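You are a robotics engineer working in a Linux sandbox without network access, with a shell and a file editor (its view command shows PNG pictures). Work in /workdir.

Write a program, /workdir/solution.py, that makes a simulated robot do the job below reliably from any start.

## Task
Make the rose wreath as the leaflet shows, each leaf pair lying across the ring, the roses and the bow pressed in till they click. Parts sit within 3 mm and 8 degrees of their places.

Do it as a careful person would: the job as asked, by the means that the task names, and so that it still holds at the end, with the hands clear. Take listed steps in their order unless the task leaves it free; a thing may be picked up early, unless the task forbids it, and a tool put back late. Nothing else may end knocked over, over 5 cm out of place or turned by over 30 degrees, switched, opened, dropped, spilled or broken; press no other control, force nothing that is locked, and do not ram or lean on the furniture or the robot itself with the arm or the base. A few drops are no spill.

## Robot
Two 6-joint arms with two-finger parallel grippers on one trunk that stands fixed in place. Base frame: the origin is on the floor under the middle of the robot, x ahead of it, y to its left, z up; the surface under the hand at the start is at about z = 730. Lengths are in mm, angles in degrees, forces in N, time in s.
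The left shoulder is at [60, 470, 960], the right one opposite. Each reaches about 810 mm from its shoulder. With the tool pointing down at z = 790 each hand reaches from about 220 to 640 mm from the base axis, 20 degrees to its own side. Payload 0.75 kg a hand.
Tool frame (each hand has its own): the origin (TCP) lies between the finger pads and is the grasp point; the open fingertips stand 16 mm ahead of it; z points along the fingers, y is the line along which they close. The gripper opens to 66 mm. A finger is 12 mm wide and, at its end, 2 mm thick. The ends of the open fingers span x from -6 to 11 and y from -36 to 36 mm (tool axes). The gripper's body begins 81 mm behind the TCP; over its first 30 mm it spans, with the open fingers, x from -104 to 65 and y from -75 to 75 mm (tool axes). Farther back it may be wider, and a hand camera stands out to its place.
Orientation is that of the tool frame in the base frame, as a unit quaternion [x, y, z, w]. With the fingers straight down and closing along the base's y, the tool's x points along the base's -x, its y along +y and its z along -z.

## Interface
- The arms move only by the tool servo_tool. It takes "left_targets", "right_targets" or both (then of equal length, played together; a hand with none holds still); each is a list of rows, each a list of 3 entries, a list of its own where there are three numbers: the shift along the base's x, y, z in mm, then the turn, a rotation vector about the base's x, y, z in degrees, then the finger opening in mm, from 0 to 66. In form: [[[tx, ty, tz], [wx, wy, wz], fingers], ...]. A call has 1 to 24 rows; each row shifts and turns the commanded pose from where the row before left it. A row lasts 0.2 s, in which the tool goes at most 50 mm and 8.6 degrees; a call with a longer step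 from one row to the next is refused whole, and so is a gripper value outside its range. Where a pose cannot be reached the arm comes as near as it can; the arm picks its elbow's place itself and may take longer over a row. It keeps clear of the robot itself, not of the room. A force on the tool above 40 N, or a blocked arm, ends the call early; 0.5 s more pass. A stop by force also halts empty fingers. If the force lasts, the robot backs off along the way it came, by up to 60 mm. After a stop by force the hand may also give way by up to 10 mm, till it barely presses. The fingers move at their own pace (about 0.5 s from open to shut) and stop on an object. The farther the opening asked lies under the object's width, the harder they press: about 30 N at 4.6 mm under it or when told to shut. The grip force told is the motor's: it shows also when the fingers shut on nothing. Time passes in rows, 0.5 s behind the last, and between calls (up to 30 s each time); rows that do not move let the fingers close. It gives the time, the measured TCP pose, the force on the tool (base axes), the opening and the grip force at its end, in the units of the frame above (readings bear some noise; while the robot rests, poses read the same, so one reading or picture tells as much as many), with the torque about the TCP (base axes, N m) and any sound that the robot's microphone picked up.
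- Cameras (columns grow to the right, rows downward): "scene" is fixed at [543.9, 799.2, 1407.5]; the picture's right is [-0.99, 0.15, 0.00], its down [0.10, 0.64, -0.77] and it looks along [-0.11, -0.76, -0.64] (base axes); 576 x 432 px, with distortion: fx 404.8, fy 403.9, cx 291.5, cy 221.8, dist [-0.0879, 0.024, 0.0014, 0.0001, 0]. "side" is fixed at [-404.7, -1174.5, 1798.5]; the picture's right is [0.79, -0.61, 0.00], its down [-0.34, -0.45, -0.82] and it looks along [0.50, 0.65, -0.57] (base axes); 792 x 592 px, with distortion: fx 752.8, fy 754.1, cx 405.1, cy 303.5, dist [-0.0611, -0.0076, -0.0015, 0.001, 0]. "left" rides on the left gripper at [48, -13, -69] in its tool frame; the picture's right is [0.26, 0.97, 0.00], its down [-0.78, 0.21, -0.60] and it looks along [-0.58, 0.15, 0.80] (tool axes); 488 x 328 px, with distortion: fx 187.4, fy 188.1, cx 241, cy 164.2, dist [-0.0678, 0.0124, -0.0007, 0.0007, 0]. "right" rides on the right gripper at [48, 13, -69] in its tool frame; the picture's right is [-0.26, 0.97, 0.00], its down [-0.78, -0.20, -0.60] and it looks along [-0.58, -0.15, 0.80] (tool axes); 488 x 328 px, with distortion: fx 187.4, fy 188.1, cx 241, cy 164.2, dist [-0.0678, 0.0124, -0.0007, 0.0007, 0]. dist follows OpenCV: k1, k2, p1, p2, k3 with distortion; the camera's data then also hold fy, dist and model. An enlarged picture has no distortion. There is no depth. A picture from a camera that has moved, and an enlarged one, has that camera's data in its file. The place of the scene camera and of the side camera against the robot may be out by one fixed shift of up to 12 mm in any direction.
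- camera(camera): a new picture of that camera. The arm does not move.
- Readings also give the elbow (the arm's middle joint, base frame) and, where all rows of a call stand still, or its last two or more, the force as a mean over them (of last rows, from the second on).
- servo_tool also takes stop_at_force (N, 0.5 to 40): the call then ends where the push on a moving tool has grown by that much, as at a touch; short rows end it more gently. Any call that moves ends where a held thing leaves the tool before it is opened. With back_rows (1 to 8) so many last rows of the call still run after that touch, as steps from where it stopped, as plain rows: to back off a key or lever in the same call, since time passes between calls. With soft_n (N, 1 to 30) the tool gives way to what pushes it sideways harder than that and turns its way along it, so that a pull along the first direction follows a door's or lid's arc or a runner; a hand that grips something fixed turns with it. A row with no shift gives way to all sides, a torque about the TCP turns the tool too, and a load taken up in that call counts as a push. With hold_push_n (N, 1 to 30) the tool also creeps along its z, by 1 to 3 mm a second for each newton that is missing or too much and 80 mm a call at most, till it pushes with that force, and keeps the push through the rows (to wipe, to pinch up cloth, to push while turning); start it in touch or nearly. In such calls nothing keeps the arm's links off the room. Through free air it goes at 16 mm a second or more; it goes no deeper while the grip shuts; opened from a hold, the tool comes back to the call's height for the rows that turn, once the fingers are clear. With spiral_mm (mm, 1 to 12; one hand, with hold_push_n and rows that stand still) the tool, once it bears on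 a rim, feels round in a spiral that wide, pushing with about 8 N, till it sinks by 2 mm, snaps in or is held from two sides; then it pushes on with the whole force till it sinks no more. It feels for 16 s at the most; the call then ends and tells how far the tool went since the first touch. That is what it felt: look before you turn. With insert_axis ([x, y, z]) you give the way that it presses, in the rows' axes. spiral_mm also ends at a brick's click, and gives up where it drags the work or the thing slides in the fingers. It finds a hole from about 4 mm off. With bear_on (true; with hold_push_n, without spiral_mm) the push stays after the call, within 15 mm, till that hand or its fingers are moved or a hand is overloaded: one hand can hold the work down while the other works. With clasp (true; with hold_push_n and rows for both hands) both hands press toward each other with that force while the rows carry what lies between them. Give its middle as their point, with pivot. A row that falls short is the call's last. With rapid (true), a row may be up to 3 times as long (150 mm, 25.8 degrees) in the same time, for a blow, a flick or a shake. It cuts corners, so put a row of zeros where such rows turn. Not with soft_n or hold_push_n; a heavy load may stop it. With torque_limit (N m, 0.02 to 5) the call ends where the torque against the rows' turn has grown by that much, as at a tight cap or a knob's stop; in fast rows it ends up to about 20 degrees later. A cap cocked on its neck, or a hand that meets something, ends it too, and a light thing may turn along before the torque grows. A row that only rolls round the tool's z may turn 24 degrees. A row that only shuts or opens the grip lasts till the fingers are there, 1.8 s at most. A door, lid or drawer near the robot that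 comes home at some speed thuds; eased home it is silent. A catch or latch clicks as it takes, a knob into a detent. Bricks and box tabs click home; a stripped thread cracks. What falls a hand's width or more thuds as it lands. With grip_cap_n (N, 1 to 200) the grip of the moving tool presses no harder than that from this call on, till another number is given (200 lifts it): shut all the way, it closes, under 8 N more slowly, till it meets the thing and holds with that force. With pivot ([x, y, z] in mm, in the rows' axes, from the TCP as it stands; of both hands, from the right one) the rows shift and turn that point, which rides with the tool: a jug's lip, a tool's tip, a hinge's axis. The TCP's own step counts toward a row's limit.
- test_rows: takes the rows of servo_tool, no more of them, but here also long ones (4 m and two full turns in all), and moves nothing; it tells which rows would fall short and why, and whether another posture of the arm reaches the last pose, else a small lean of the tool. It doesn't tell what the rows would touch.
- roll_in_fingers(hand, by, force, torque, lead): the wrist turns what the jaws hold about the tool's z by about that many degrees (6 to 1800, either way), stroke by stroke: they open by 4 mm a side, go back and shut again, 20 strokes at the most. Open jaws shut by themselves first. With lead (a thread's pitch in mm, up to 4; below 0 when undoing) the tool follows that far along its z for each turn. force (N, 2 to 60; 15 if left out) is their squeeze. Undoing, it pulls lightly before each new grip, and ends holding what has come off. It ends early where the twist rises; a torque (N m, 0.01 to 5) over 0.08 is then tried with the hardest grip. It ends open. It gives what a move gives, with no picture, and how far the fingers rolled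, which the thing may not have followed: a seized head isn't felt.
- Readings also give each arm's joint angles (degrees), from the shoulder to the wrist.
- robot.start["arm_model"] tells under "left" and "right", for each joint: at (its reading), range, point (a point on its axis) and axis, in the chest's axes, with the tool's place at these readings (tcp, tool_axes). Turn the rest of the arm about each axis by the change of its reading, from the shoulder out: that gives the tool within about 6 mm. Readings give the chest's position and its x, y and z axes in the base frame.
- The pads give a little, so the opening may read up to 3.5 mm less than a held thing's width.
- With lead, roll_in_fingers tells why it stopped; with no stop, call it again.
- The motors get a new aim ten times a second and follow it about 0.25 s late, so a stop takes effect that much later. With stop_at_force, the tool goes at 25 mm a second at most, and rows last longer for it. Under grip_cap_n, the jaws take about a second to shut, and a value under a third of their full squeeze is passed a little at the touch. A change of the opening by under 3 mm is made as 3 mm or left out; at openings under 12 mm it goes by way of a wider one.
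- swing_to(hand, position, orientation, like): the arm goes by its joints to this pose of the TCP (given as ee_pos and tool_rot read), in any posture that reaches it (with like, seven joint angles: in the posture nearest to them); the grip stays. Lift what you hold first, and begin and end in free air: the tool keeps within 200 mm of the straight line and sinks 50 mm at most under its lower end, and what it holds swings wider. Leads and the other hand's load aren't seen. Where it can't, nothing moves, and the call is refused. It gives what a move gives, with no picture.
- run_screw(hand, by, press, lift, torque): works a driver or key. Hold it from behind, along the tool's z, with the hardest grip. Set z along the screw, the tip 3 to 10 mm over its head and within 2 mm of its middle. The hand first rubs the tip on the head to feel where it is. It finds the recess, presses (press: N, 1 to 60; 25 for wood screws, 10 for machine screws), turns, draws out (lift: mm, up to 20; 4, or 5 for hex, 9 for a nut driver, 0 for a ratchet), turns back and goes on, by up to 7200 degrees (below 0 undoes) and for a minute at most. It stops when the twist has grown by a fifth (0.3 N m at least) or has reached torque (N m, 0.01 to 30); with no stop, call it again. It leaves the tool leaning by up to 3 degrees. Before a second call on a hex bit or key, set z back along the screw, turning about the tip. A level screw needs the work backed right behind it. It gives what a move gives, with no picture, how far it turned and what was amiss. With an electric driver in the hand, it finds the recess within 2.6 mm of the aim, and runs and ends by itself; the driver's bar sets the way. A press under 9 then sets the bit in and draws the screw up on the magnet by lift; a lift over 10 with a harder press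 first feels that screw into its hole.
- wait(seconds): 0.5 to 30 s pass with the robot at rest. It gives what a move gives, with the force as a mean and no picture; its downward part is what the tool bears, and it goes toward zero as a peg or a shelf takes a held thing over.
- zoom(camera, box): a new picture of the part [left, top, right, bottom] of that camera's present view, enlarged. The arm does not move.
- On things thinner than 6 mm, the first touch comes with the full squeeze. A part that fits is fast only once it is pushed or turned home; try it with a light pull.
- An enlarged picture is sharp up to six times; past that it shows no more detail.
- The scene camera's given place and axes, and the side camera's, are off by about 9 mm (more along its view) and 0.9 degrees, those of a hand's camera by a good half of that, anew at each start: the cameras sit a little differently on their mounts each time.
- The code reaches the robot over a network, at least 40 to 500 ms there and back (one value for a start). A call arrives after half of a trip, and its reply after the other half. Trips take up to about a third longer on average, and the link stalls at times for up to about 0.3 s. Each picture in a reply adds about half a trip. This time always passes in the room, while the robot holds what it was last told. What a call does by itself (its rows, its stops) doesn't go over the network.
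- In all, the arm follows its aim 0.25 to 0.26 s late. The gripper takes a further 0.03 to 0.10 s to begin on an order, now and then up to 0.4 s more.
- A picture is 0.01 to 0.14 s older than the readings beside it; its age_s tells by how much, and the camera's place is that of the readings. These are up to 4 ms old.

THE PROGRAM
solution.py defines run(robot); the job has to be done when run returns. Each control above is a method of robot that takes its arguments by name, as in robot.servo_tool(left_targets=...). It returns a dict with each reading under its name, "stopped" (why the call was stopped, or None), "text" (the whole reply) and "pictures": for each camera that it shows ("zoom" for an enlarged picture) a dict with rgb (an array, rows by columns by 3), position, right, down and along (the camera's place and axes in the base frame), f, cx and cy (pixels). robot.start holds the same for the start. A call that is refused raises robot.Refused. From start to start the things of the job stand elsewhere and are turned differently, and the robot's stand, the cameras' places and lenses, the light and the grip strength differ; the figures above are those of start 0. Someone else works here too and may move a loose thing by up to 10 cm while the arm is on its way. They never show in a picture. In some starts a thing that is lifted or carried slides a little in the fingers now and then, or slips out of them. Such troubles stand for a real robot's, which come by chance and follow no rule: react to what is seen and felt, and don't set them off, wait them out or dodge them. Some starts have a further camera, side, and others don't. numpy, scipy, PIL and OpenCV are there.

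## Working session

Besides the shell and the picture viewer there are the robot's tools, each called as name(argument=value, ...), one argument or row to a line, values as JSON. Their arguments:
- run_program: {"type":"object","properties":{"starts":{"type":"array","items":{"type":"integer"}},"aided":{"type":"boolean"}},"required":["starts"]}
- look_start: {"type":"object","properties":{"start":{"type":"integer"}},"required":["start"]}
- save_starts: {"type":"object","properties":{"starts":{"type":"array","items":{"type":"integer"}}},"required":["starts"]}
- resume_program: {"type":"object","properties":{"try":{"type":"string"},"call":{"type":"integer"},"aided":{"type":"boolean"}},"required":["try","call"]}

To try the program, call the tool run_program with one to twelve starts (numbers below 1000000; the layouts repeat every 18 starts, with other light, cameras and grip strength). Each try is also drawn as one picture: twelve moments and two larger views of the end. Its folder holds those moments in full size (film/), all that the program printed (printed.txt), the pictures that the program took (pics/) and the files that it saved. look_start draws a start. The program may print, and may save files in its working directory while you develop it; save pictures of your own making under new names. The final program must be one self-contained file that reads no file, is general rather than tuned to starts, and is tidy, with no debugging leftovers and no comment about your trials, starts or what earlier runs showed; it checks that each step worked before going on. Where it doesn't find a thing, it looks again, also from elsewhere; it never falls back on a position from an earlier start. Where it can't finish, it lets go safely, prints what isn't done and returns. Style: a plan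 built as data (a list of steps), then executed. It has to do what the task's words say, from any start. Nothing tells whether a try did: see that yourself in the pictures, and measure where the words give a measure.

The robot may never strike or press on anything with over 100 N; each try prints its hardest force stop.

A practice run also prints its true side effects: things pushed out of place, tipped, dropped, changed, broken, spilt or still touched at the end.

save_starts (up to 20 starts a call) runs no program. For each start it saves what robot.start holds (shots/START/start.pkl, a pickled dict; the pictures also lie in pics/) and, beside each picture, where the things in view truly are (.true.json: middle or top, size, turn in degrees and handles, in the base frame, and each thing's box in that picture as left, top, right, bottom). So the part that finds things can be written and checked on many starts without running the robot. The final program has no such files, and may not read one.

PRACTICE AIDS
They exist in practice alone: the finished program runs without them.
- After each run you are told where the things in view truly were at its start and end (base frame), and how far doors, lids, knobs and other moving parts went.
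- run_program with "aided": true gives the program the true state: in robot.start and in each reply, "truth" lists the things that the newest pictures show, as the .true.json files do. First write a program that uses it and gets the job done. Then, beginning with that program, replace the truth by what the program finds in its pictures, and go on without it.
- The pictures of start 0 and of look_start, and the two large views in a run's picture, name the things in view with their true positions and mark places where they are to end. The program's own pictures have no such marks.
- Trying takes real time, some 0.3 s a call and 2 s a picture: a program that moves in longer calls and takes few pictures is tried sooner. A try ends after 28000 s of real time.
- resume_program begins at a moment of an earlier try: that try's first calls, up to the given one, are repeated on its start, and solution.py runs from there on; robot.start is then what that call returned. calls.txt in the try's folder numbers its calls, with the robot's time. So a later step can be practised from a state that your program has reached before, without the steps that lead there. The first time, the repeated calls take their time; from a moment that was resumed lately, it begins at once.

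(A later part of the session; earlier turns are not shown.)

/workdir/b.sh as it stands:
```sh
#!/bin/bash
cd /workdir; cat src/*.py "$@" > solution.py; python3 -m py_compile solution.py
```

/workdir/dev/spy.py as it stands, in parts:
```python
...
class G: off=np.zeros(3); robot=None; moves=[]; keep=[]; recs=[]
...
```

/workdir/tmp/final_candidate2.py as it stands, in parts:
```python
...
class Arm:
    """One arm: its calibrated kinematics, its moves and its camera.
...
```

View /workdir/runs/044_start1026/film.png

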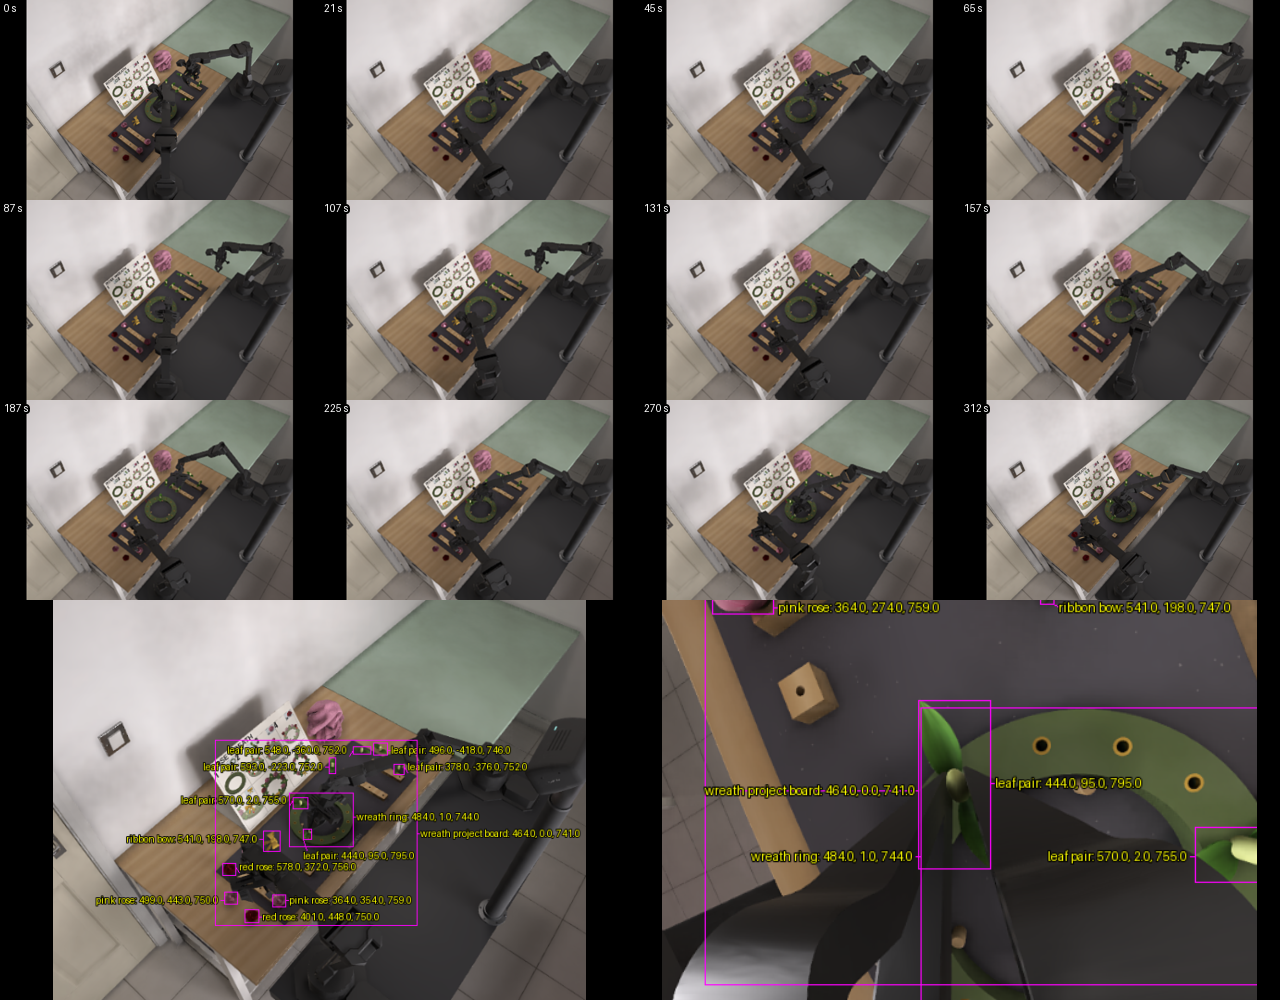

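```bash
cd /workdir; cat dev/spy.py dev/trace.py
```

```text
import pickle, os, time, contextlib, traceback
np.set_printoptions(suppress=True,linewidth=220,precision=1)
TK={'leaf pair':LEAF,'pink rose':PINK_ROSE,'red rose':RED_ROSE,'ribbon bow':BOW}
class G: off=np.zeros(3); robot=None; moves=[]; keep=[]; recs=[]
class Spy:
    def __init__(s,robot): s.r=robot; s.start=robot.start; s.n=0; s.truth=robot.start.get('truth') or []; s.last=None; s.Refused=robot.Refused; G.robot=s; s.t=0
    def __getattr__(s,k):
        def f(**kw):
            r=getattr(s.r,k)(**kw); s.n+=1; s.t=r.get('time_s',s.t)
            if r.get('truth'): s.truth=r['truth']
            if k=='servo_tool':
                s.last=r
                extra=[l for l in r['text'].split('\n') if not l.startswith(('left','right','chest','time_s','truth','stopped in'))]
                if extra or r['stopped']: print('   #',s.n,'stopped:',(r['stopped'] or '')[:110],'|',' / '.join(extra)[:300])
            return r
        return f
def set_off(ring):
    t=[t for t in (G.robot.start.get('truth') or []) if t['name']=='wreath project board']
    if t: G.off=ring.p-[t[0]['centre'][0]+5,t[0]['centre'][1],752]
def tstr(p):
    ts=[t for t in G.robot.truth if t['name'] in TK]
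    if not ts: return ''
    t=min(ts,key=lambda t:np.linalg.norm(np.array(t['centre'])+G.off-p))
    return 'TRUE %s %s yaw %s tilt %s'%(t['name'][:4],np.array(t['centre'])+G.off,t['yaw'],t['tilt'])
def pstr(kind,pose):
    V=kind.mesh.vertices; c=pose.place((V.min(0)+V.max(0))/2)
    return 'tip %s c %s yaw %.1f tilt %.1f '%(pose.p,c,heading(pose.R[:,0]),pose.tilt)+tstr(c)
def overlay(v,pts,mesh,labels):
    im=np.ascontiguousarray(v.rgb[...,::-1]).copy()
    for lab,at,n,f in outline(v,pts,mesh,labels):
        gap,drop=find_edges(v,lab,at,n,3)
        for a,g,d in zip(at,gap,drop): cv2.circle(im,tuple(np.round(a*16).astype(int)),14,(255,255,0) if d>.3 and abs(g)<1.5 else (0,0,255),-1,cv2.LINE_AA,4)
    return im
def dump(v): return dict(gain=v.arm.colour_gain,side=v.arm.side,rgb=v.rgb,f=v.f,centre=v.centre,cam=(v.camera.p,v.camera.R),hidden=v.hidden,opening=v.opening)
_move=Arm.move
def move(self,pose,pace=40.0,floor=None,touching=False):
    before=(self.command.copy(),self.joints.copy()); n=G.robot.n
    r=_move(self,pose,pace,floor,touching)
    G.moves.append(dict(side=self.side,before=before,goal=self.solve(pose),command=self.command.copy(),joints=self.joints.copy(),way=self.way.copy(),touching=touching,stopped=r,n=G.robot.n,pace=pace,force=self.force))
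    return r
Arm.move=move
def spied(body):
    def run(robot):
        t0=time.time()
        with open('log.txt','w',buffering=1) as f, contextlib.redirect_stdout(f):
            try: body(Spy(robot))
            except BaseException: traceback.print_exc(file=f)
            print('END calls',G.robot.n,'robot time',G.robot.t,'real %.0f cpu %.0f'%(time.time()-t0,time.process_time()))
        pickle.dump(G.moves,open('moves.pkl','wb'))
        pickle.dump(G.recs,open('recs.pkl','wb'))
        if G.keep: pickle.dump(G.keep,open('keep.pkl','wb'))
    return run
def wrapf(owner,name,after=None,before=None):
    f=getattr(owner,name) if not isinstance(owner,dict) else owner[name]
    def g(*a,**k):
        if before: before(*a,**k)
        r=f(*a,**k)
        if after: after(r,*a,**k)
        return r
    if isinstance(owner,dict): owner[name]=g
    else: setattr(owner,name,g)
GL=globals(); PICS=True
def P(*a): print('  #%d'%G.robot.n,*a)
def save(tag,ims):
    if PICS: cv2.imwrite('o%03d_%s.jpg'%(G.robot.n,tag),np.hstack(ims),[cv2.IMWRITE_JPEG_QUALITY,90])
wrapf(Workshop,'find_ring',lambda r,s:(set_off(s.ring),P('ring',s.ring.p,'off',G.off)))
wrapf(Workshop,'survey',lambda r,s:P('survey',[(t.kind.name[:4],t.point[:2].round().tolist(),round(t.share,2)) for t in s.sightings]))
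def _rec(r,kind,point,views,ring,seated):
    G.recs.append(dict(n=G.robot.n,kind=kind.name,point=point,views=[dump(v) for v in views],ring=(ring.p,ring.R),seated=[(k.name,p.p,p.R) for k,p in seated],truth=G.robot.truth,off=G.off))
    P('recognise %.2f'%r[1],pstr(kind,r[0]) if r[0] else point)
    if r[1]<0.7: save('rec',[overlay(v,v.camera.local(r[0].place(kind.mesh.vertices)),kind.mesh,kind.colours+(STEM,)) if r[0] else v.rgb[...,::-1] for v in views])
wrapf(GL,'recognise',_rec)
def gstr(g):
    return 'spin %.0f pitch %.0f h %.1f'%(heading(g.R[:,1])-90,np.degrees(np.arctan2(-g.R[2,0],-g.R[2,2])),g.place(PINCH_POINT)[2])
wrapf(Workshop,'choose_route',lambda r,s,kind,pose,holes,stops:P('route %.2f'%r.cost,r.arm.side,'hole',r.place.hole,gstr(r.grasp.closed),'roll %.0f'%np.linalg.norm(turn_of(r.grasp.open.R@r.grasp.closed.R.T)),'picklean %.0f'%(180-(pose@r.grasp.open).tilt),'margins %.0f %.0f'%(r.arm.margin(pose@r.grasp.open),r.arm.margin(r.place.pose@r.grasp.closed)),r.place.pose.p,'tilt %.0f w %.0f'%(r.place.pose.tilt,r.grasp.pinch.width),'TOPPLE'*r.place.topples,'SNATCH %.1f at %s cva %.0f'%(r.grasp.cost,r.grasp.open.place(PINCH_POINT),wrap(heading((pose@r.grasp.open).R[:,1])-heading(pose.axis),180)) if not r.grasp.pinch.heights else ''))
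def _ref(r,kind,pose,views,*a,**k):
    if len(views)==1:
        P('refine %.2f d'%r[1],r[0].place(kind.middle)-pose.place(kind.middle),pstr(kind,r[0])); v=views[0]
        save('ref',[overlay(v,v.camera.local(r[0].place(kind.mesh.vertices)),kind.mesh,kind.colours+(STEM,))])
wrapf(GL,'refine_pose',_ref)
def _fit(r,s,own,side,guess,slack): G.fits=getattr(G,'fits',[])+[r[0]]; G.views=(own,side)
wrapf(Hold,'fit',_fit)
_sight=Hold.sight
def sight(s,side=None,guesses=()):
    G.fits=[]; old=s.held
    try: _sight(s,side,guesses)
    finally:
        own,side=G.views; pts=s.shape(s.held,s.squash); L=s.kind.colours+(STEM,); goal=getattr(G,'goal',None)
        P('sight f',' '.join('%.2f'%f for f in G.fits),'g',s.arm.opening,'sq %.2f'%s.squash,'dheld',s.held.p-old.p,turn_of(s.held.R@old.R.T),'off',s.offset,*(['rel',s.pose.p-goal.p,'rot',turn_of(s.pose.R@goal.R.T),'F',s.arm.force,tstr(s.pose.p+16*UP)[10:]] if side is not None else [pstr(s.kind,s.pose)]))
        ims=[overlay(own,s.arm.mount.local(pts),s.kind.mesh,L)]
        if side is not None:
            im=overlay(side,side.camera.local(s.arm.pose().place(pts)+s.offset),s.kind.mesh,L)
            for q in side.project(goal.p+6.3*circle(16)): cv2.circle(im,tuple(np.round(q*16).astype(int)),12,(255,0,255),-1,cv2.LINE_AA,4)
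            ims.append(im)
        save('sight',ims)
Hold.sight=sight
def _br(s,goal,height,**k):
    if height>6.5 or not hasattr(G,'goal') or np.linalg.norm(goal.p-G.goal.p)>5: G.goal=goal
wrapf(Hold,'bring',lambda r,s,goal,height,**k:P('bring',height,'rel',s.pose.p-goal.p),_br)
def _eye(r,view,hole,search):
    if search in (5,12) and hasattr(G,'goal') and np.linalg.norm(hole-G.goal.p)<1e-6:
        if r is None: P('no eyelet'); save('noeye',[view.rgb[...,::-1]])
        else: G.goal=Pose(view.on_level(r,RING_TOP),G.goal.R); P('eyelet moved',G.goal.p-hole)
wrapf(GL,'find_eyelet',_eye)
def _s0(*a,**k): G.n0=G.robot.n
wrapf(GL,'settle',lambda r,arm,tool,tol,**k:P('settle',tol,'calls',G.robot.n-G.n0,arm.pose().place(FINGERTIP)-tool.place(FINGERTIP)),_s0)
wrapf(GL,'lookout',lambda r,ob,relief,tool,part,point,things:P('lookout',(r@ob.mount).p-point,'margin %.0f'%ob.margin(r)))
wrapf(GL,'press',lambda r,arm,relief,kind,pose,lead:P('PRESS',r,arm.side,'lean %.0f'%(180-arm.pose().tilt),tstr(pose.p+20*UP)))
def _mv(r,s,pose,pace=40,floor=None,touching=False):
    if r: P('move stopped',s.side,r[:100])
wrapf(Arm,'move',_mv)
wrapf(Hold,'twist',lambda r,s,d,sink=0:P('twist %.1f sink %.1f'%(d,sink),s.pose.p,'F',s.arm.force))
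wrapf(Workshop,'put_down',lambda r,s,pose:P('PUTDOWN',pose.p,'tilt %.0f'%pose.tilt))
wrapf(Arm,'bear',lambda r,s,pose,pt,f:P('  bear %d'%-f[2],'at',s.pose().place(pt),'aim',pose.place(pt)[:2],'F',s.force,r or ''))
wrapf(GL,'has_own_colour',lambda r,*a:r or P('WRONG COLOUR'))
wrapf(GL,'way_out',lambda r,*a:r.any() and P('WAYOUT',r))
wrapf(GL,'track_ring',lambda r,arm,ring:P('track',r.p-ring.p,'%.1f'%heading(r.R[:,0])))
def _sp(r,views,ring,seated): G.keep.append(dict(n=G.robot.n,views=[dump(v) for v in views],ring=(ring.p,ring.R),seated=[(k.name,p.p,p.R) for k,p in seated],truth=G.robot.truth,off=G.off))
wrapf(GL,'spot_parts',_sp)
wrapf(Workshop,'topple',lambda r,s,tool:P('TOPPLED g',G.g0),lambda s,tool:setattr(G,'g0',s.hold.arm.opening))
run=spied(run)
wrapf(GL,'push_round',lambda r,route,kind,pose,d:P('PUSHED %.1f'%d,route.arm.side,'cost %.1f lean %.0f wing %.0f spin %.0f open %d->%d used %.1f'%(route.cost,180-(pose@route.grasp.open).tilt,np.linalg.norm((pose@route.grasp.open).place(PINCH_POINT)[:2]-G.shop.ring.p[:2]),wrap(heading(route.grasp.closed.R[:,1])-90,180),route.grasp.pinch.opening,route.grasp.pinch.width,G.co),'goal %.1f'%(heading(pose.R[:,0])+d)))
wrapf(GL,'between_fingers',lambda r,*a:len(r) and setattr(G,'co',(r[:,1].min()+r[:,1].max())/2))
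wrapf(Workshop,'__init__',lambda r,s,robot:setattr(G,'shop',s))
```

```bash
cd /workdir; python3 - <<'E'
import cv2, numpy as np, glob
a=[cv2.imread(f) for f in sorted(glob.glob('runs/044_start1026/film/*'))[-2:]]
b=[cv2.imread(f) for f in sorted(glob.glob('runs/044_start1028/film/*'))[-4:]]
print(a[0].shape, sorted(glob.glob('runs/044_start1028/film/*')))
im=np.vstack([np.hstack(a),np.hstack(b[:2]),np.hstack(b[2:])])
cv2.imwrite('tmp/v1.png',im)
E
ls runs/044_start1026/pics | tail -8; cat runs/044_start1026/pics/$(ls runs/044_start1026/pics | grep json | tail -1) | head -c 900
```

```text
(400, 640, 3) ['runs/044_start1028/film/00_0s.png', 'runs/044_start1028/film/01_26s.png', 'runs/044_start1028/film/02_44s.png', 'runs/044_start1028/film/03_73s.png', 'runs/044_start1028/film/04_100s.png', 'runs/044_start1028/film/05_133s.png', 'runs/044_start1028/film/06_158s.png', 'runs/044_start1028/film/07_201s.png', 'runs/044_start1028/film/08_258s.png', 'runs/044_start1028/film/09_321s.png', 'runs/044_start1028/film/10_382s.png', 'runs/044_start1028/film/11_459s.png']
179_zoom.json
179_zoom.png
184_zoom.json
184_zoom.png
191_zoom.json
191_zoom.png
194_zoom.json
194_zoom.png
{"position": [445.3, 95.0, 901.1], "right": [0.9272, -0.3629, -0.0926], "down": [-0.3572, -0.9311, 0.073], "along": [-0.1127, -0.0347, -0.993], "f": 277.5, "cx": 235.2, "cy": 183.8, "age_s": 0.039}
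```

View /workdir/tmp/v1.png

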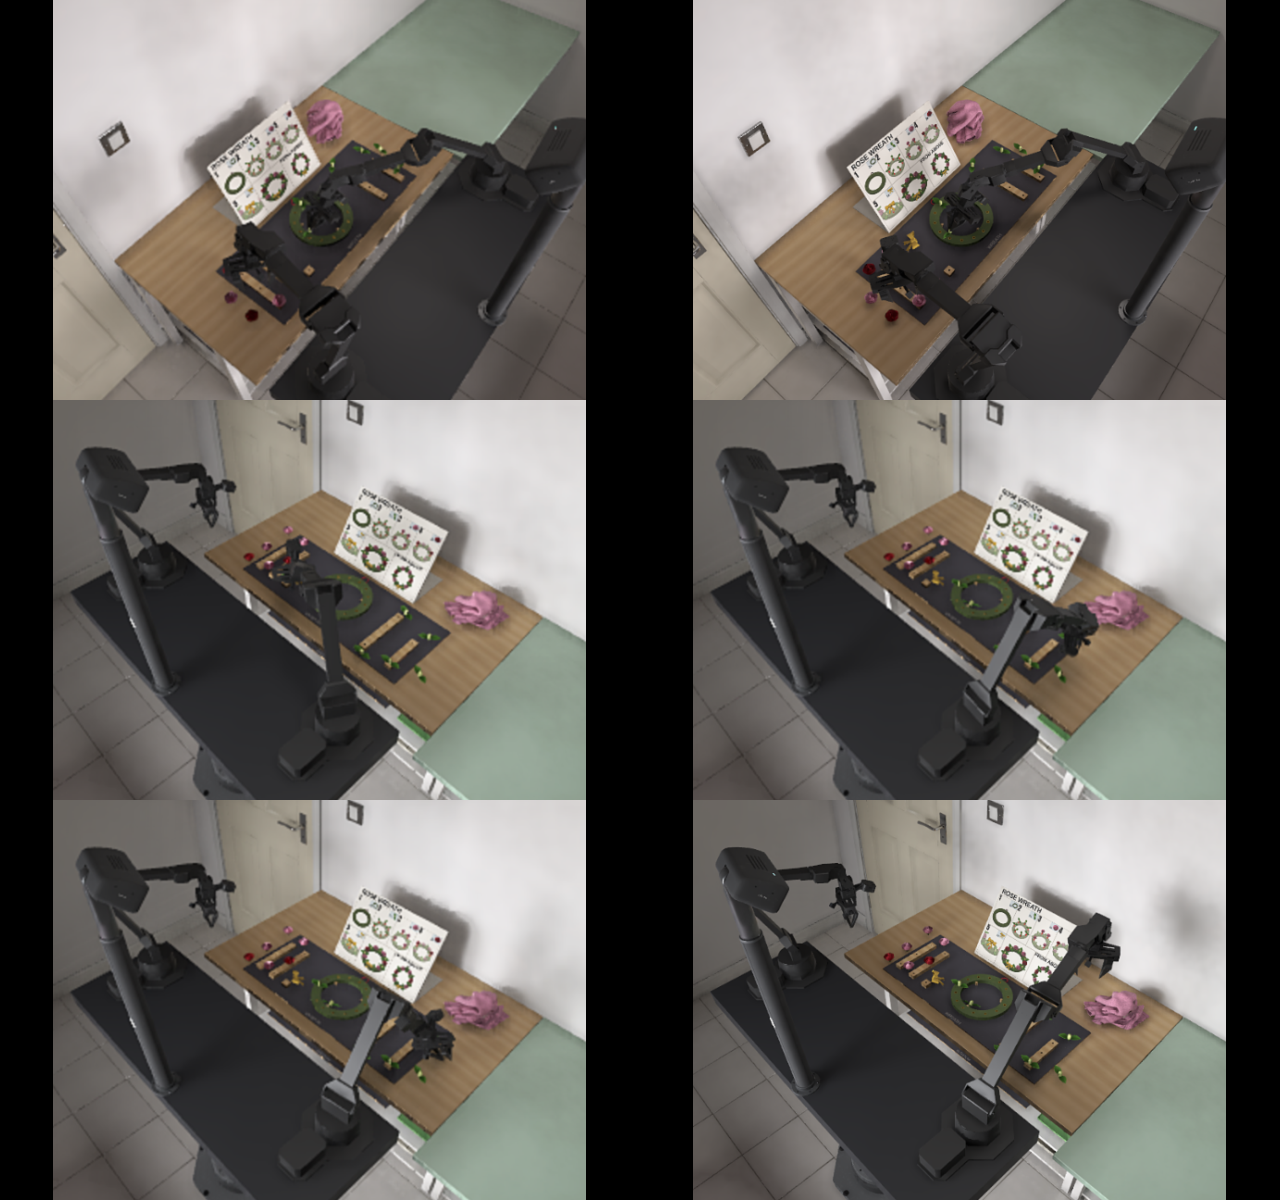

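```bash
cd /workdir; cat > dev/joints.py <<'E'
_rr=Arm.run_rows
def run_rows(s,rows,**o):
    r=_rr(s,rows,**o)
    d=s.command-s.joints
    if np.abs(d).max()>5 or r['stopped'] or getattr(G,'verbose',False):
        print('   J #%d'%G.robot.n,s.side,len(rows),'cmd',s.command,'read',s.joints,'sag',s.sag,'robot',r[s.side+'_joint angles'])
    G.moves.append(dict(rows=rows,side=s.side,n=G.robot.n,cmd=s.command.copy(),read=s.joints.copy(),robot=r[s.side+'_joint angles'],text=r['text'],sag=s.sag.copy()))
    return r
Arm.run_rows=run_rows
E
cat > dev/stopearly.py <<'E'
_att=attempt
def attempt(robot,action,*a):
    r=_att(robot,action,*a)
    G.fails=getattr(G,'fails',0)+(not r)
    if G.fails>3: raise SystemExit
    return r
E
./b.sh dev/spy.py dev/trace.py dev/joints.py dev/stopearly.py
```

```text
(no output)
```

run_program(
  starts=[1026,1028],
  aided=true,
)

```text
start 1026: the program ran to its end; ended at 1297 s after 782 calls; force stops 0; side effects: none; picture: runs/045_start1026/film.png
truly, at the start (base frame, mm): leaf pair middle [381.0, -189.0, 745.0], turned 33.0 degrees; leaf pair middle [593.0, -223.0, 752.0], turned 122.0 degrees; leaf pair middle [473.0, -225.0, 755.0], turned -90.0 degrees; leaf pair middle [535.0, -225.0, 755.0], turned -90.0 degrees; leaf pair middle [378.0, -376.0, 752.0], turned 96.0 degrees; leaf pair middle [496.0, -418.0, 746.0], turned -13.0 degrees; leaf pair middle [548.0, -360.0, 752.0], turned 12.0 degrees; ribbon bow middle [541.0, 198.0, 747.0], turned 152.0 degrees; pink rose middle [364.0, 354.0, 759.0], turned -90.0 degrees; red rose middle [578.0, 372.0, 756.0], turned -16.0 degrees; pink rose middle [499.0, 443.0, 750.0], turned -116.0 degrees; pink rose middle [364.0, 274.0, 759.0], turned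 -90.0 degrees; red rose middle [401.0, 448.0, 750.0], turned 36.0 degrees; pink rose middle [578.0, 275.0, 756.0], turned 130.0 degrees; wreath ring middle [483.0, 0.0, 744.0], turned -90.0 degrees; wreath project board middle [464.0, 0.0, 741.0], turned -90.0 degrees
truly, at the end (base frame, mm): leaf pair middle [531.0, -78.0, 755.0], turned -52.0 degrees; leaf pair middle [381.0, 45.0, 755.0], turned 154.0 degrees; leaf pair middle [570.0, 0.0, 755.0], turned -177.0 degrees; leaf pair middle [449.0, 98.0, 755.0], turned -79.0 degrees; leaf pair middle [380.0, -42.0, 755.0], turned 25.0 degrees; leaf pair middle [533.0, 79.0, 755.0], turned -129.0 degrees; leaf pair middle [447.0, -97.0, 755.0], turned -102.0 degrees; ribbon bow middle [356.0, 2.0, 757.0], turned -90.0 degrees; pink rose middle [408.0, 80.0, 759.0], turned 86.0 degrees; red rose middle [493.0, 99.0, 759.0], turned 100.0 degrees; pink rose middle [560.0, -44.0, 759.0], turned -45.0 degrees; pink rose middle [560.0, 44.0, 759.0], turned 80.0 degrees; red rose middle [491.0, -96.0, 759.0], turned 81.0 degrees; pink rose middle [407.0, -76.0, 759.0], turned 85.0 degrees

start 1028: the program ran to its end; ended at 1573 s after 863 calls; force stops 0; side effects: none; picture: runs/045_start1028/film.png
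truly, at the start (base frame, mm): leaf pair middle [364.0, -293.0, 752.0], turned 84.0 degrees; leaf pair middle [461.0, -275.0, 755.0], turned -90.0 degrees; leaf pair middle [523.0, -275.0, 755.0], turned -90.0 degrees; leaf pair middle [619.0, -284.0, 752.0], turned -114.0 degrees; leaf pair middle [399.0, -390.0, 755.0], turned -90.0 degrees; leaf pair middle [436.0, -490.0, 746.0], turned -116.0 degrees; leaf pair middle [585.0, -415.0, 752.0], turned -58.0 degrees; ribbon bow middle [458.0, 132.0, 747.0], turned 44.0 degrees; pink rose middle [638.0, 391.0, 750.0], turned 140.0 degrees; red rose middle [404.0, 368.0, 750.0], turned 72.0 degrees; pink rose middle [499.0, 367.0, 750.0], turned -38.0 degrees; pink rose middle [422.0, 264.0, 756.0], turned 165.0 degrees; red rose middle [499.0, 224.0, 759.0], turned -90.0 degrees; pink rose middle [627.0, 276.0, 756.0], turned 60.0 degrees; wreath project board middle [514.0, -50.0, 741.0], turned -90.0 degrees; wreath ring middle [533.0, -50.0, 744.0], turned -90.0 degrees
truly, at the end (base frame, mm): leaf pair middle [497.0, -149.0, 755.0], turned -104.0 degrees; leaf pair middle [581.0, -131.0, 755.0], turned 126.0 degrees; leaf pair middle [498.0, 46.0, 755.0], turned -78.0 degrees; leaf pair middle [431.0, -8.0, 755.0], turned -26.0 degrees; leaf pair middle [430.0, -94.0, 755.0], turned -151.0 degrees; leaf pair middle [583.0, 26.0, 755.0], turned -129.0 degrees; leaf pair middle [620.0, -53.0, 755.0], turned 1.0 degrees; ribbon bow middle [406.0, -51.0, 757.0], turned -90.0 degrees; pink rose middle [610.0, -9.0, 759.0], turned 134.0 degrees; red rose middle [542.0, -150.0, 759.0], turned -58.0 degrees; pink rose middle [610.0, -96.0, 759.0], turned 11.0 degrees; pink rose middle [459.0, 27.0, 759.0],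 turned -15.0 degrees; red rose middle [544.0, 45.0, 759.0], turned -29.0 degrees; pink rose middle [457.0, -129.0, 759.0], turned 44.0 degrees
```

```bash
cd /workdir; cat > solution.py <<'E'
def run(robot):
    print(robot.start["text"])
E
cat runs/044_start1028/calls.txt | sed -n 135,200p | tr '\n' ';'; echo; for f in runs/044_start1026/pics/1[6-9]*.json; do echo $f $(cut -c1-200 $f); done | tail -12
```

```text
135 227.1 s zoom;136 227.4 s zoom;137 228.5 s servo_tool;138 230.8 s servo_tool;139 231.8 s servo_tool;140 232.1 s zoom;141 232.3 s zoom;142 233.4 s servo_tool;143 236.4 s servo_tool;144 236.6 s zoom;145 237.0 s zoom;146 241.3 s servo_tool;147 245.8 s servo_tool;148 247.6 s servo_tool;149 253.2 s servo_tool;150 257.6 s servo_tool;151 259.1 s servo_tool;152 260.1 s servo_tool;153 265.7 s servo_tool;154 271.2 s servo_tool;155 274.5 s servo_tool;156 275.8 s servo_tool;157 278.0 s servo_tool;158 280.8 s servo_tool;159 284.3 s servo_tool;160 287.4 s servo_tool;161 289.7 s servo_tool;162 290.0 s zoom;163 293.2 s servo_tool;164 293.4 s zoom;165 301.0 s servo_tool;166 302.7 s servo_tool;167 303.9 s servo_tool;168 304.8 s servo_tool;169 305.9 s servo_tool;170 307.4 s servo_tool;171 309.7 s servo_tool;172 311.5 s servo_tool;173 314.2 s servo_tool;174 315.6 s servo_tool;175 317.2 s servo_tool;176 318.4 s servo_tool;177 320.6 s servo_tool;178 322.1 s servo_tool;179 326.0 s servo_tool;180 327.5 s servo_tool;181 328.5 s servo_tool;182 329.4 s servo_tool;183 331.6 s servo_tool;184 333.1 s servo_tool;185 336.7 s servo_tool;186 336.9 s zoom;187 338.5 s servo_tool;188 340.5 s servo_tool;189 340.7 s zoom;190 344.5 s servo_tool;191 347.2 s servo_tool;192 348.6 s servo_tool;193 354.1 s servo_tool;194 359.7 s servo_tool;195 365.3 s servo_tool;196 367.2 s servo_tool;197 372.7 s servo_tool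;198 376.9 s servo_tool;199 382.4 s servo_tool;200 386.6 s servo_tool;
runs/044_start1026/pics/162_zoom.json {"position": [528.6, 303.0, 880.5], "right": [0.9282, 0.2619, -0.2644], "down": [0.3234, -0.2161, 0.9213], "along": [0.1841, -0.9406, -0.2853], "f": 1083.6, "cx": 244.1, "cy": 182.0, "age_s": 0.018}
runs/044_start1026/pics/163_zoom.json {"position": [555.0, -3.6, 881.4], "right": [0.3594, -0.9271, -0.1072], "down": [-0.9318, -0.3627, 0.0141], "along": [-0.052, 0.0949, -0.9941], "f": 275.1, "cx": 235.3, "cy": 181.2, "age_s": 0.033}
runs/044_start1026/pics/166_zoom.json {"position": [529.2, 303.3, 880.6], "right": [0.9283, 0.2627, -0.2632], "down": [0.3223, -0.2154, 0.9218], "along": [0.1856, -0.9405, -0.2845], "f": 1093.0, "cx": 241.3, "cy": 194.0, "age_s": 0.029}
runs/044_start1026/pics/167_zoom.json {"position": [556.7, -1.8, 866.2], "right": [0.355, -0.9282, -0.112], "down": [-0.9332, -0.359, 0.0178], "along": [-0.0568, 0.0982, -0.9935], "f": 275.5, "cx": 235.3, "cy": 181.3, "age_s": 0.044}
runs/044_start1026/pics/172_zoom.json {"position": [541.5, -10.8, 893.1], "right": [0.3584, -0.9254, -0.123], "down": [-0.9322, -0.3617, 0.0051], "along": [-0.0492, 0.1128, -0.9924], "f": 325.5, "cx": 229.9, "cy": 229.9, "age_s": 0.034}
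runs/044_start1026/pics/177_zoom.json {"position": [462.6, -308.7, 894.6], "right": [-0.7162, 0.6954, 0.0587], "down": [0.3537, 0.2892, 0.8895], "along": [0.6016, 0.6579, -0.4531], "f": 342.2, "cx": 237.4, "cy": 317.2, "age_s": 0.05}
runs/044_start1026/pics/179_zoom.json {"position": [477.9, -197.8, 915.3], "right": [0.2539, 0.9672, 0.0078], "down": [0.6689, -0.1814, 0.7209], "along": [0.6987, -0.1779, -0.6929], "f": 325.6, "cx": 257.2, "cy": 307.1, "age_s": 0.04}
runs/044_start1026/pics/184_zoom.json {"position": [522.5, -245.1, 871.8], "right": [0.7668, -0.6364, -0.0831], "down": [-0.6358, -0.771, 0.0373], "along": [-0.0878, 0.0242, -0.9958], "f": 281.1, "cx": 235.2, "cy": 224.2, "age_s": 0.034}
runs/044_start1026/pics/191_zoom.json {"position": [532.6, -229.9, 910.8], "right": [0.7724, -0.6283, -0.0921], "down": [-0.627, -0.7776, 0.0465], "along": [-0.1009, 0.0217, -0.9946], "f": 277.7, "cx": 235.2, "cy": 179.0, "age_s": 0.043}
runs/044_start1026/pics/194_zoom.json {"position": [445.3, 95.0, 901.1], "right": [0.9272, -0.3629, -0.0926], "down": [-0.3572, -0.9311, 0.073], "along": [-0.1127, -0.0347, -0.993], "f": 277.5, "cx": 235.2, "cy": 183.8, "age_s": 0.039}
```

resume_program(
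  try="044_start1026",
  call=166,
  aided=true,
)

```text
start 1026: the program ran to its end; ended at 264 s after 0 calls; force stops 0; side effects: wreath leaves is still touched; picture: runs/046_start1026/film.png
truly, at the start (base frame, mm): leaf pair middle [381.0, -189.0, 745.0], turned 33.0 degrees; leaf pair middle [593.0, -223.0, 752.0], turned 122.0 degrees; leaf pair middle [473.0, -225.0, 755.0], turned -90.0 degrees; leaf pair middle [535.0, -225.0, 755.0], turned -90.0 degrees; leaf pair middle [378.0, -376.0, 752.0], turned 96.0 degrees; leaf pair middle [496.0, -418.0, 746.0], turned -13.0 degrees; leaf pair middle [548.0, -360.0, 752.0], turned 12.0 degrees; ribbon bow middle [541.0, 198.0, 747.0], turned 152.0 degrees; pink rose middle [364.0, 354.0, 759.0], turned -90.0 degrees; red rose middle [578.0, 372.0, 756.0], turned -16.0 degrees; pink rose middle [499.0, 443.0, 750.0], turned -116.0 degrees; pink rose middle [364.0, 274.0, 759.0], turned -90.0 degrees; red rose middle [401.0, 448.0, 750.0], turned 36.0 degrees; pink rose middle [578.0, 275.0, 756.0], turned 130.0 degrees; wreath ring middle [483.0, 0.0, 744.0], turned -90.0 degrees; wreath project board middle [464.0, 0.0, 741.0], turned -90.0 degrees
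truly, at the end (base frame, mm): leaf pair middle [533.0, -76.0, 755.0], turned -52.0 degrees; leaf pair middle [593.0, -223.0, 752.0], turned 122.0 degrees; leaf pair middle [570.0, 2.0, 755.0], turned 180.0 degrees; leaf pair middle [446.0, 96.0, 798.0], turned -81.0 degrees; leaf pair middle [378.0, -376.0, 752.0], turned 96.0 degrees; leaf pair middle [496.0, -418.0, 746.0], turned -13.0 degrees; leaf pair middle [548.0, -360.0, 752.0], turned 12.0 degrees; ribbon bow middle [541.0, 198.0, 747.0], turned 152.0 degrees; pink rose middle [364.0, 354.0, 759.0], turned -90.0 degrees; red rose middle [578.0, 372.0, 756.0], turned -16.0 degrees; pink rose middle [499.0, 443.0, 750.0], turned -116.0 degrees; pink rose middle [364.0, 274.0, 759.0], turned -90.0 degrees; red rose middle [401.0, 448.0, 750.0], turned 36.0 degrees; pink rose middle [579.0, 275.0, 756.0], turned 130.0 degrees; wreath project board middle [464.0, 0.0, 741.0], turned -90.0 degrees; wreath ring middle [484.0, 1.0, 744.0], turned -89.0 degrees
time_s: 264.4
left_ee_pos: [332.1, 76.5, 909.6]
left_tool_rot: [-0.16, 0.964, 0.142, 0.159]
left_ft_force: [-1.6, 6.1, 0.2]
left_wrist_torque: [-0.03, 0.04, -0.01]
left_grip_width: 65.9
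left_gripper_force: 0.1
left_joint angles: [64.3, 34.7, 0.0, 71.1, -22.1, 85.7, 87.1]
left_elbow: [155.1, 272.0, 1172.9]
left hand out of reach, approached as far as the arm can: row 11 (row 11: the arm would meet the other arm; short by 15.0 mm and 2.0 degrees)
right_ee_pos: [435.5, 93.7, 815.3]
right_tool_rot: [0.725, 0.629, 0.228, -0.165]
right_ft_force: [1.1, 1.9, 0.2]
right_wrist_torque: [-0.08, 0.0, 0.05]
right_grip_width: 6.7
right_gripper_force: 21.3
right_joint angles: [52.6, 59.2, 0.0, 46.1, 18.2, 45.7, 141.2]
right_elbow: [235.1, -240.9, 1062.9]
left joints allow a turn about the tool's z of: [20.0, -80.0]
chest position: [0.0, -0.1, 959.9]
chest axes: [[1.0, 0.0, 0.0], [0.0, 1.0, 0.0], [0.0, 0.0, 1.0]]
```

resume_program(
  try="044_start1026",
  call=167,
  aided=true,
)

```text
start 1026: the program ran to its end; ended at 268 s after 0 calls; force stops 0; side effects: wreath leaves is still touched; picture: runs/047_start1026/film.png
truly, at the start (base frame, mm): leaf pair middle [381.0, -189.0, 745.0], turned 33.0 degrees; leaf pair middle [593.0, -223.0, 752.0], turned 122.0 degrees; leaf pair middle [473.0, -225.0, 755.0], turned -90.0 degrees; leaf pair middle [535.0, -225.0, 755.0], turned -90.0 degrees; leaf pair middle [378.0, -376.0, 752.0], turned 96.0 degrees; leaf pair middle [496.0, -418.0, 746.0], turned -13.0 degrees; leaf pair middle [548.0, -360.0, 752.0], turned 12.0 degrees; ribbon bow middle [541.0, 198.0, 747.0], turned 152.0 degrees; pink rose middle [364.0, 354.0, 759.0], turned -90.0 degrees; red rose middle [578.0, 372.0, 756.0], turned -16.0 degrees; pink rose middle [499.0, 443.0, 750.0], turned -116.0 degrees; pink rose middle [364.0, 274.0, 759.0], turned -90.0 degrees; red rose middle [401.0, 448.0, 750.0], turned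 36.0 degrees; pink rose middle [578.0, 275.0, 756.0], turned 130.0 degrees; wreath ring middle [483.0, 0.0, 744.0], turned -90.0 degrees; wreath project board middle [464.0, 0.0, 741.0], turned -90.0 degrees
truly, at the end (base frame, mm): leaf pair middle [533.0, -76.0, 755.0], turned -52.0 degrees; leaf pair middle [593.0, -223.0, 752.0], turned 122.0 degrees; leaf pair middle [570.0, 2.0, 755.0], turned 180.0 degrees; leaf pair middle [446.0, 95.0, 798.0], turned -82.0 degrees; leaf pair middle [378.0, -376.0, 752.0], turned 96.0 degrees; leaf pair middle [496.0, -418.0, 746.0], turned -13.0 degrees; leaf pair middle [548.0, -360.0, 752.0], turned 12.0 degrees; ribbon bow middle [541.0, 198.0, 747.0], turned 152.0 degrees; pink rose middle [364.0, 354.0, 759.0], turned -90.0 degrees; red rose middle [578.0, 372.0, 756.0], turned -16.0 degrees; pink rose middle [499.0, 443.0, 750.0], turned -116.0 degrees; pink rose middle [364.0, 274.0, 759.0], turned -90.0 degrees; red rose middle [401.0, 448.0, 750.0], turned 36.0 degrees; pink rose middle [579.0, 275.0, 756.0], turned 130.0 degrees; wreath project board middle [464.0, 0.0, 741.0], turned -90.0 degrees; wreath ring middle [484.0, 1.0, 744.0], turned -89.0 degrees
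time_s: 268.0
left_ee_pos: [373.5, 470.7, 1052.1]
left_tool_rot: [0.29, 0.942, 0.087, -0.145]
left_ft_force: [5.5, -0.6, 1.8]
left_wrist_torque: [0.06, 0.01, 0.08]
left_grip_width: 65.9
left_gripper_force: 0.1
left_joint angles: [7.8, 0.5, 0.0, 93.1, -12.7, 101.2, -27.3]
left_elbow: [122.1, 462.0, 1258.9]
right_ee_pos: [435.8, 93.5, 814.8]
right_tool_rot: [0.726, 0.627, 0.229, -0.166]
right_ft_force: [0.4, 1.1, 0.0]
right_wrist_torque: [-0.02, -0.02, 0.0]
right_grip_width: 6.7
right_gripper_force: 21.3
right_joint angles: [52.5, 59.2, 0.0, 46.2, 18.2, 45.6, 141.4]
right_elbow: [235.1, -240.9, 1061.9]
left joints allow a turn about the tool's z of: [140.0, -200.0]
chest position: [0.0, -0.1, 959.9]
chest axes: [[1.0, 0.0, 0.0], [0.0, 1.0, 0.0], [0.0, 0.0, 1.0]]
```

```bash
cd /workdir; python3 - <<'E'
import pickle,collections,re
for s in (1026,1028):
    M=pickle.load(open(f'runs/045_start{s}/moves.pkl','rb'))
    c=collections.Counter()
    for m in M:
        if 'text' in m:
            for l in m['text'].splitlines():
                k=re.sub(r'[-\d.]+','#',l)[:70]
                if not re.match(r'(left|right)_|chest|time_s|truth',l):
                    c[k]+=1
                    if 'reach' in l: print(s,m['n'],len(m['rows']),l, m['cmd'].round(1), m['read'].round(1))
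    print(c.most_common(12))
E
grep -c "J #" runs/045_*/log.txt; grep "J #" runs/045_*/log.txt | head -20; grep -n "setback" runs/045_*/log.txt; grep -rn "approached as far" --include=*.txt --include=*.py --include=*.md . | cut -c1-220 | head
```

```text
[("left joints allow a turn about the tool's z of: [#, #]", 292), ("right joints allow a turn about the tool's z of: [#, #]", 238), ('heard: snap', 7)]
[("right joints allow a turn about the tool's z of: [#, #]", 326), ("left joints allow a turn about the tool's z of: [#, #]", 260), ('heard: snap', 7)]
runs/045_start1026/log.txt:26
runs/045_start1028/log.txt:43
runs/045_start1026/log.txt:   J #108 right 24 cmd [ 40.2  59.3  63.7   5.7  25.1 -17.2] read [40.8 58.5 65.   2.1 25.1 -9.2] sag [ 0.7 -0.2 -1.2 -2.9  0.2  2.9] robot [40.8, 47.3, 0.0, 76.2, 1.9, 25.2, -9.0]
runs/045_start1026/log.txt:   J #130 right 24 cmd [  48.1   68.3   34.4  -19.5   44.6 -150.3] read [ 36.4  61.5  45.5   1.6  59.2 -73.8] sag [-0.2  0.2 -1.2  0.7  0.7 -0.8] robot [36.4, 50.4, 0.0, 56.5, 1.5, 59.4, -73.8]
runs/045_start1026/log.txt:   J #160 right 6 cmd [15.7 41.3 96.1 61.  27.8 79.1] read [16.7 40.2 96.2 56.7 27.  84.7] sag [-0.8  0.3 -0.4  4.2  0.7 -5. ] robot [16.6, 29.0, 0.0, 107.4, 56.8, 27.1, 84.5]
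runs/045_start1026/log.txt:   J #223 right 24 cmd [  5.2  30.3  97.7  26.9  31.1 -61.5] read [  6.8  32.6  94.9  27.6  34.4 -54. ] sag [-0.5 -1.2  0.7  1.8 -1.7 -1.7] robot [6.8, 21.3, 0.0, 106.2, 27.5, 34.4, -54.0]
runs/045_start1026/log.txt:   J #241 right 24 cmd [ 46.   56.7  49.3  -3.4  74.6 147.3] read [ 42.9  55.9  51.4  -4.7  74.2 131.9] sag [ 0.5 -0.2 -0.9 -1.1 -0.1  1.1] robot [42.9, 44.6, 0.0, 62.8, -4.8, 74.0, 131.8]
runs/045_start1026/log.txt:   J #263 right 24 cmd [  3.3   6.1 133.9  39.9  23.4 -81.2] read [  7.6  11.3 124.5  35.9  30.8 -55.1] sag [-0.7 -1.2  0.9  1.5 -1.9 -1.3] robot [7.6, 0.1, 0.0, 135.6, 35.7, 30.9, -55.0]
runs/045_start1026/log.txt:   J #313 right 24 cmd [  54.7   58.3   49.9  -17.8   49.2 -144.6] read [  43.    56.9   50.3  -11.1   62.1 -106.6] sag [ 0.1  0.2 -1.2 -0.5  0.3 -0. ] robot [43.0, 45.7, 0.0, 61.5, -11.2, 62.2, -106.6]
runs/045_start1026/log.txt:   J #330 right 24 cmd [ 18.9 -17.3 121.5  -2.2  71.1  -1.6] read [ 19.7 -14.5 117.5  -1.4  71.4  -9.2] sag [-0.4 -1.7  2.   0.3 -3.7 -0.3] robot [19.7, -25.6, 0.0, 128.7, -1.4, 71.5, -9.2]
runs/045_start1026/log.txt:   J #399 left 24 cmd [ -36.2   64.1   39.2  -17.4   52.7 -150.4] read [-36.1  55.8  53.9  -8.2  66.7 -91.7] sag [-0.6 -0.1 -0.5  0.8 -0.4 -0.6] robot [36.1, 44.6, 0.0, 65.1, 8.2, 66.7, 91.7]
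runs/045_start1026/log.txt:   J #420 left 24 cmd [-38.4  63.5  45.6  -9.   44.3   4.3] read [ -35.1   62.3   51.2  -20.3   41.3 -112.3] sag [ 0.6 -1.3  1.2 -3.3 -2.   3.1] robot [35.1, 51.1, 0.0, 62.4, 20.3, 41.2, 112.3]
runs/045_start1026/log.txt:   J #421 left 24 cmd [-38.4  63.5  45.6  -9.   44.3   4.3] read [-35.8  62.4  50.7 -17.2  41.2 -81. ] sag [ 0.6 -1.3  1.2 -3.3 -2.   3.1] robot [35.8, 51.2, 0.0, 61.9, 17.4, 41.2, 80.8]
runs/045_start1026/log.txt:   J #422 left 24 cmd [-38.4  63.5  45.6  -9.   44.3   4.3] read [-36.5  62.5  49.9 -14.7  41.9 -48.5] sag [ 0.6 -1.3  1.2 -3.3 -2.   3.1] robot [36.5, 51.2, 0.0, 61.2, 14.7, 41.9, 48.5]
runs/045_start1026/log.txt:   J #423 left 24 cmd [-38.4  63.5  45.6  -9.   44.3   4.3] read [-37.1  62.6  48.6 -12.4  43.1 -16. ] sag [ 0.6 -1.3  1.2 -3.3 -2.   3.1] robot [37.1, 51.5, 0.0, 59.7, 12.5, 43.1, 15.9]
runs/045_start1026/log.txt:   J #507 left 24 cmd [-48.9  54.1  55.1   0.9  71.7 -67.8] read [-36.6  41.3  78.   -2.8  61.9  13.7] sag [-0.2 -0.2  1.2 -0.5 -3.4 -0.2] robot [36.6, 30.1, 0.0, 89.3, 2.8, 61.8, -13.8]
runs/045_start1026/log.txt:   J #528 left 24 cmd [-46.4  54.9  55.3  -5.1  70.5   0.5] read [-47.1  57.9  53.3  -3.1  73.4 -31. ] sag [-0.2  0.5 -2.1 -0.4  1.  -0.2] robot [47.1, 46.8, 0.0, 64.3, 3.1, 73.6, 30.9]
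runs/045_start1026/log.txt:   J #558 left 24 cmd [-45.8  68.4  35.3   1.6  32.9  -8.4] read [-40.7  65.3  40.3  -4.1  37.7   5.4] sag [-0.3 -1.9  1.8 -0.3 -2.7  0.7] robot [40.7, 54.1, 0.0, 51.4, 4.0, 37.8, -5.4]
runs/045_start1026/log.txt:   J #619 left 24 cmd [-39.4  59.9  42.5  -5.5  74.4 146.7] read [-25.9  60.   44.3  -8.7  77.9  65.3] sag [-0.1  0.3 -1.9 -0.5  1.1 -0.1] robot [25.9, 48.9, 0.0, 55.4, 8.7, 77.9, -65.3]
runs/045_start1026/log.txt:   J #637 left 24 cmd [-39.1  63.6  41.1  -5.1  71.4   0. ] read [-37.7  59.1  51.5  -7.9  64.1 112.7] sag [ 0.  -1.4  1.7 -0.6 -3.6  0.1] robot [37.8, 47.9, 0.0, 62.8, 7.8, 63.9, -112.7]
runs/045_start1026/log.txt:   J #638 left 24 cmd [-39.1  63.6  41.1  -5.1  71.4   0. ] read [-37.8  60.3  49.1  -7.7  66.   78. ] sag [ 0.  -1.4  1.7 -0.6 -3.6  0.1] robot [37.8, 49.1, 0.0, 60.3, 7.7, 66.1, -78.0]
runs/045_start1026/log.txt:   J #639 left 24 cmd [-39.1  63.6  41.1  -5.1  71.4   0. ] read [-37.8  61.6  45.8  -7.5  68.4  42.8] sag [ 0.  -1.4  1.7 -0.6 -3.6  0.1] robot [37.8, 50.4, 0.0, 57.1, 7.4, 68.3, -42.8]
./runs/046_start1026/printed.txt:10:left hand out of reach, approached as far as the arm can: row 11 (row 11: the arm would meet the other arm; short by 15.0 mm and 2.0 degrees)
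```

resume_program(
  try="044_start1028",
  call=146,
  aided=true,
)

```text
start 1028: the program ran to its end; ended at 241 s after 0 calls; force stops 0; side effects: wreath leaves is still touched; picture: runs/048_start1028/film.png
truly, at the start (base frame, mm): leaf pair middle [364.0, -293.0, 752.0], turned 84.0 degrees; leaf pair middle [461.0, -275.0, 755.0], turned -90.0 degrees; leaf pair middle [523.0, -275.0, 755.0], turned -90.0 degrees; leaf pair middle [619.0, -284.0, 752.0], turned -114.0 degrees; leaf pair middle [399.0, -390.0, 755.0], turned -90.0 degrees; leaf pair middle [436.0, -490.0, 746.0], turned -116.0 degrees; leaf pair middle [585.0, -415.0, 752.0], turned -58.0 degrees; ribbon bow middle [458.0, 132.0, 747.0], turned 44.0 degrees; pink rose middle [638.0, 391.0, 750.0], turned 140.0 degrees; red rose middle [404.0, 368.0, 750.0], turned 72.0 degrees; pink rose middle [499.0, 367.0, 750.0], turned -38.0 degrees; pink rose middle [422.0, 264.0, 756.0], turned 165.0 degrees; red rose middle [499.0, 224.0, 759.0], turned -90.0 degrees; pink rose middle [627.0, 276.0, 756.0], turned 60.0 degrees; wreath project board middle [514.0, -50.0, 741.0], turned -90.0 degrees; wreath ring middle [533.0, -50.0, 744.0], turned -90.0 degrees
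truly, at the end (base frame, mm): leaf pair middle [364.0, -293.0, 752.0], turned 84.0 degrees; leaf pair middle [561.0, -141.0, 789.0], turned 128.0 degrees; leaf pair middle [497.0, 48.0, 755.0], turned -79.0 degrees; leaf pair middle [619.0, -284.0, 752.0], turned -114.0 degrees; leaf pair middle [399.0, -390.0, 755.0], turned -90.0 degrees; leaf pair middle [436.0, -490.0, 746.0], turned -116.0 degrees; leaf pair middle [585.0, -415.0, 752.0], turned -58.0 degrees; ribbon bow middle [458.0, 132.0, 747.0], turned 44.0 degrees; pink rose middle [638.0, 391.0, 750.0], turned 140.0 degrees; red rose middle [404.0, 368.0, 750.0], turned 72.0 degrees; pink rose middle [499.0, 367.0, 750.0], turned -38.0 degrees; pink rose middle [422.0, 264.0, 756.0], turned 165.0 degrees; red rose middle [499.0, 224.0, 759.0], turned -90.0 degrees; pink rose middle [627.0, 276.0, 756.0], turned 60.0 degrees; wreath ring middle [533.0, -50.0, 744.0], turned -90.0 degrees; wreath project board middle [514.0, -50.0, 741.0], turned -90.0 degrees
time_s: 241.3
left_ee_pos: [364.9, -70.6, 837.1]
left_tool_rot: [0.132, 0.946, -0.078, 0.285]
left_ft_force: [-0.5, 3.9, -0.3]
left_wrist_torque: [0.01, 0.02, 0.01]
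left_grip_width: 66.0
left_gripper_force: 0.1
left_joint angles: [67.9, 47.0, 0.0, 66.5, -33.6, 45.8, 71.4]
left_elbow: [157.9, 228.9, 1121.0]
right_ee_pos: [560.9, -145.8, 812.0]
right_tool_rot: [0.868, 0.493, 0.023, -0.064]
right_ft_force: [-1.2, -0.9, 1.2]
right_wrist_torque: [0.05, 0.01, 0.05]
right_grip_width: 6.8
right_gripper_force: 20.3
right_joint angles: [30.5, 60.3, 0.0, 38.6, 7.4, 78.3, 150.0]
right_elbow: [309.9, -323.1, 1057.1]
right joints allow a turn about the tool's z of: [20.0, -320.0]
chest position: [0.1, 0.0, 960.1]
chest axes: [[1.0, 0.0, 0.0], [0.0, 1.0, 0.0], [0.0, 0.0, 1.0]]
```

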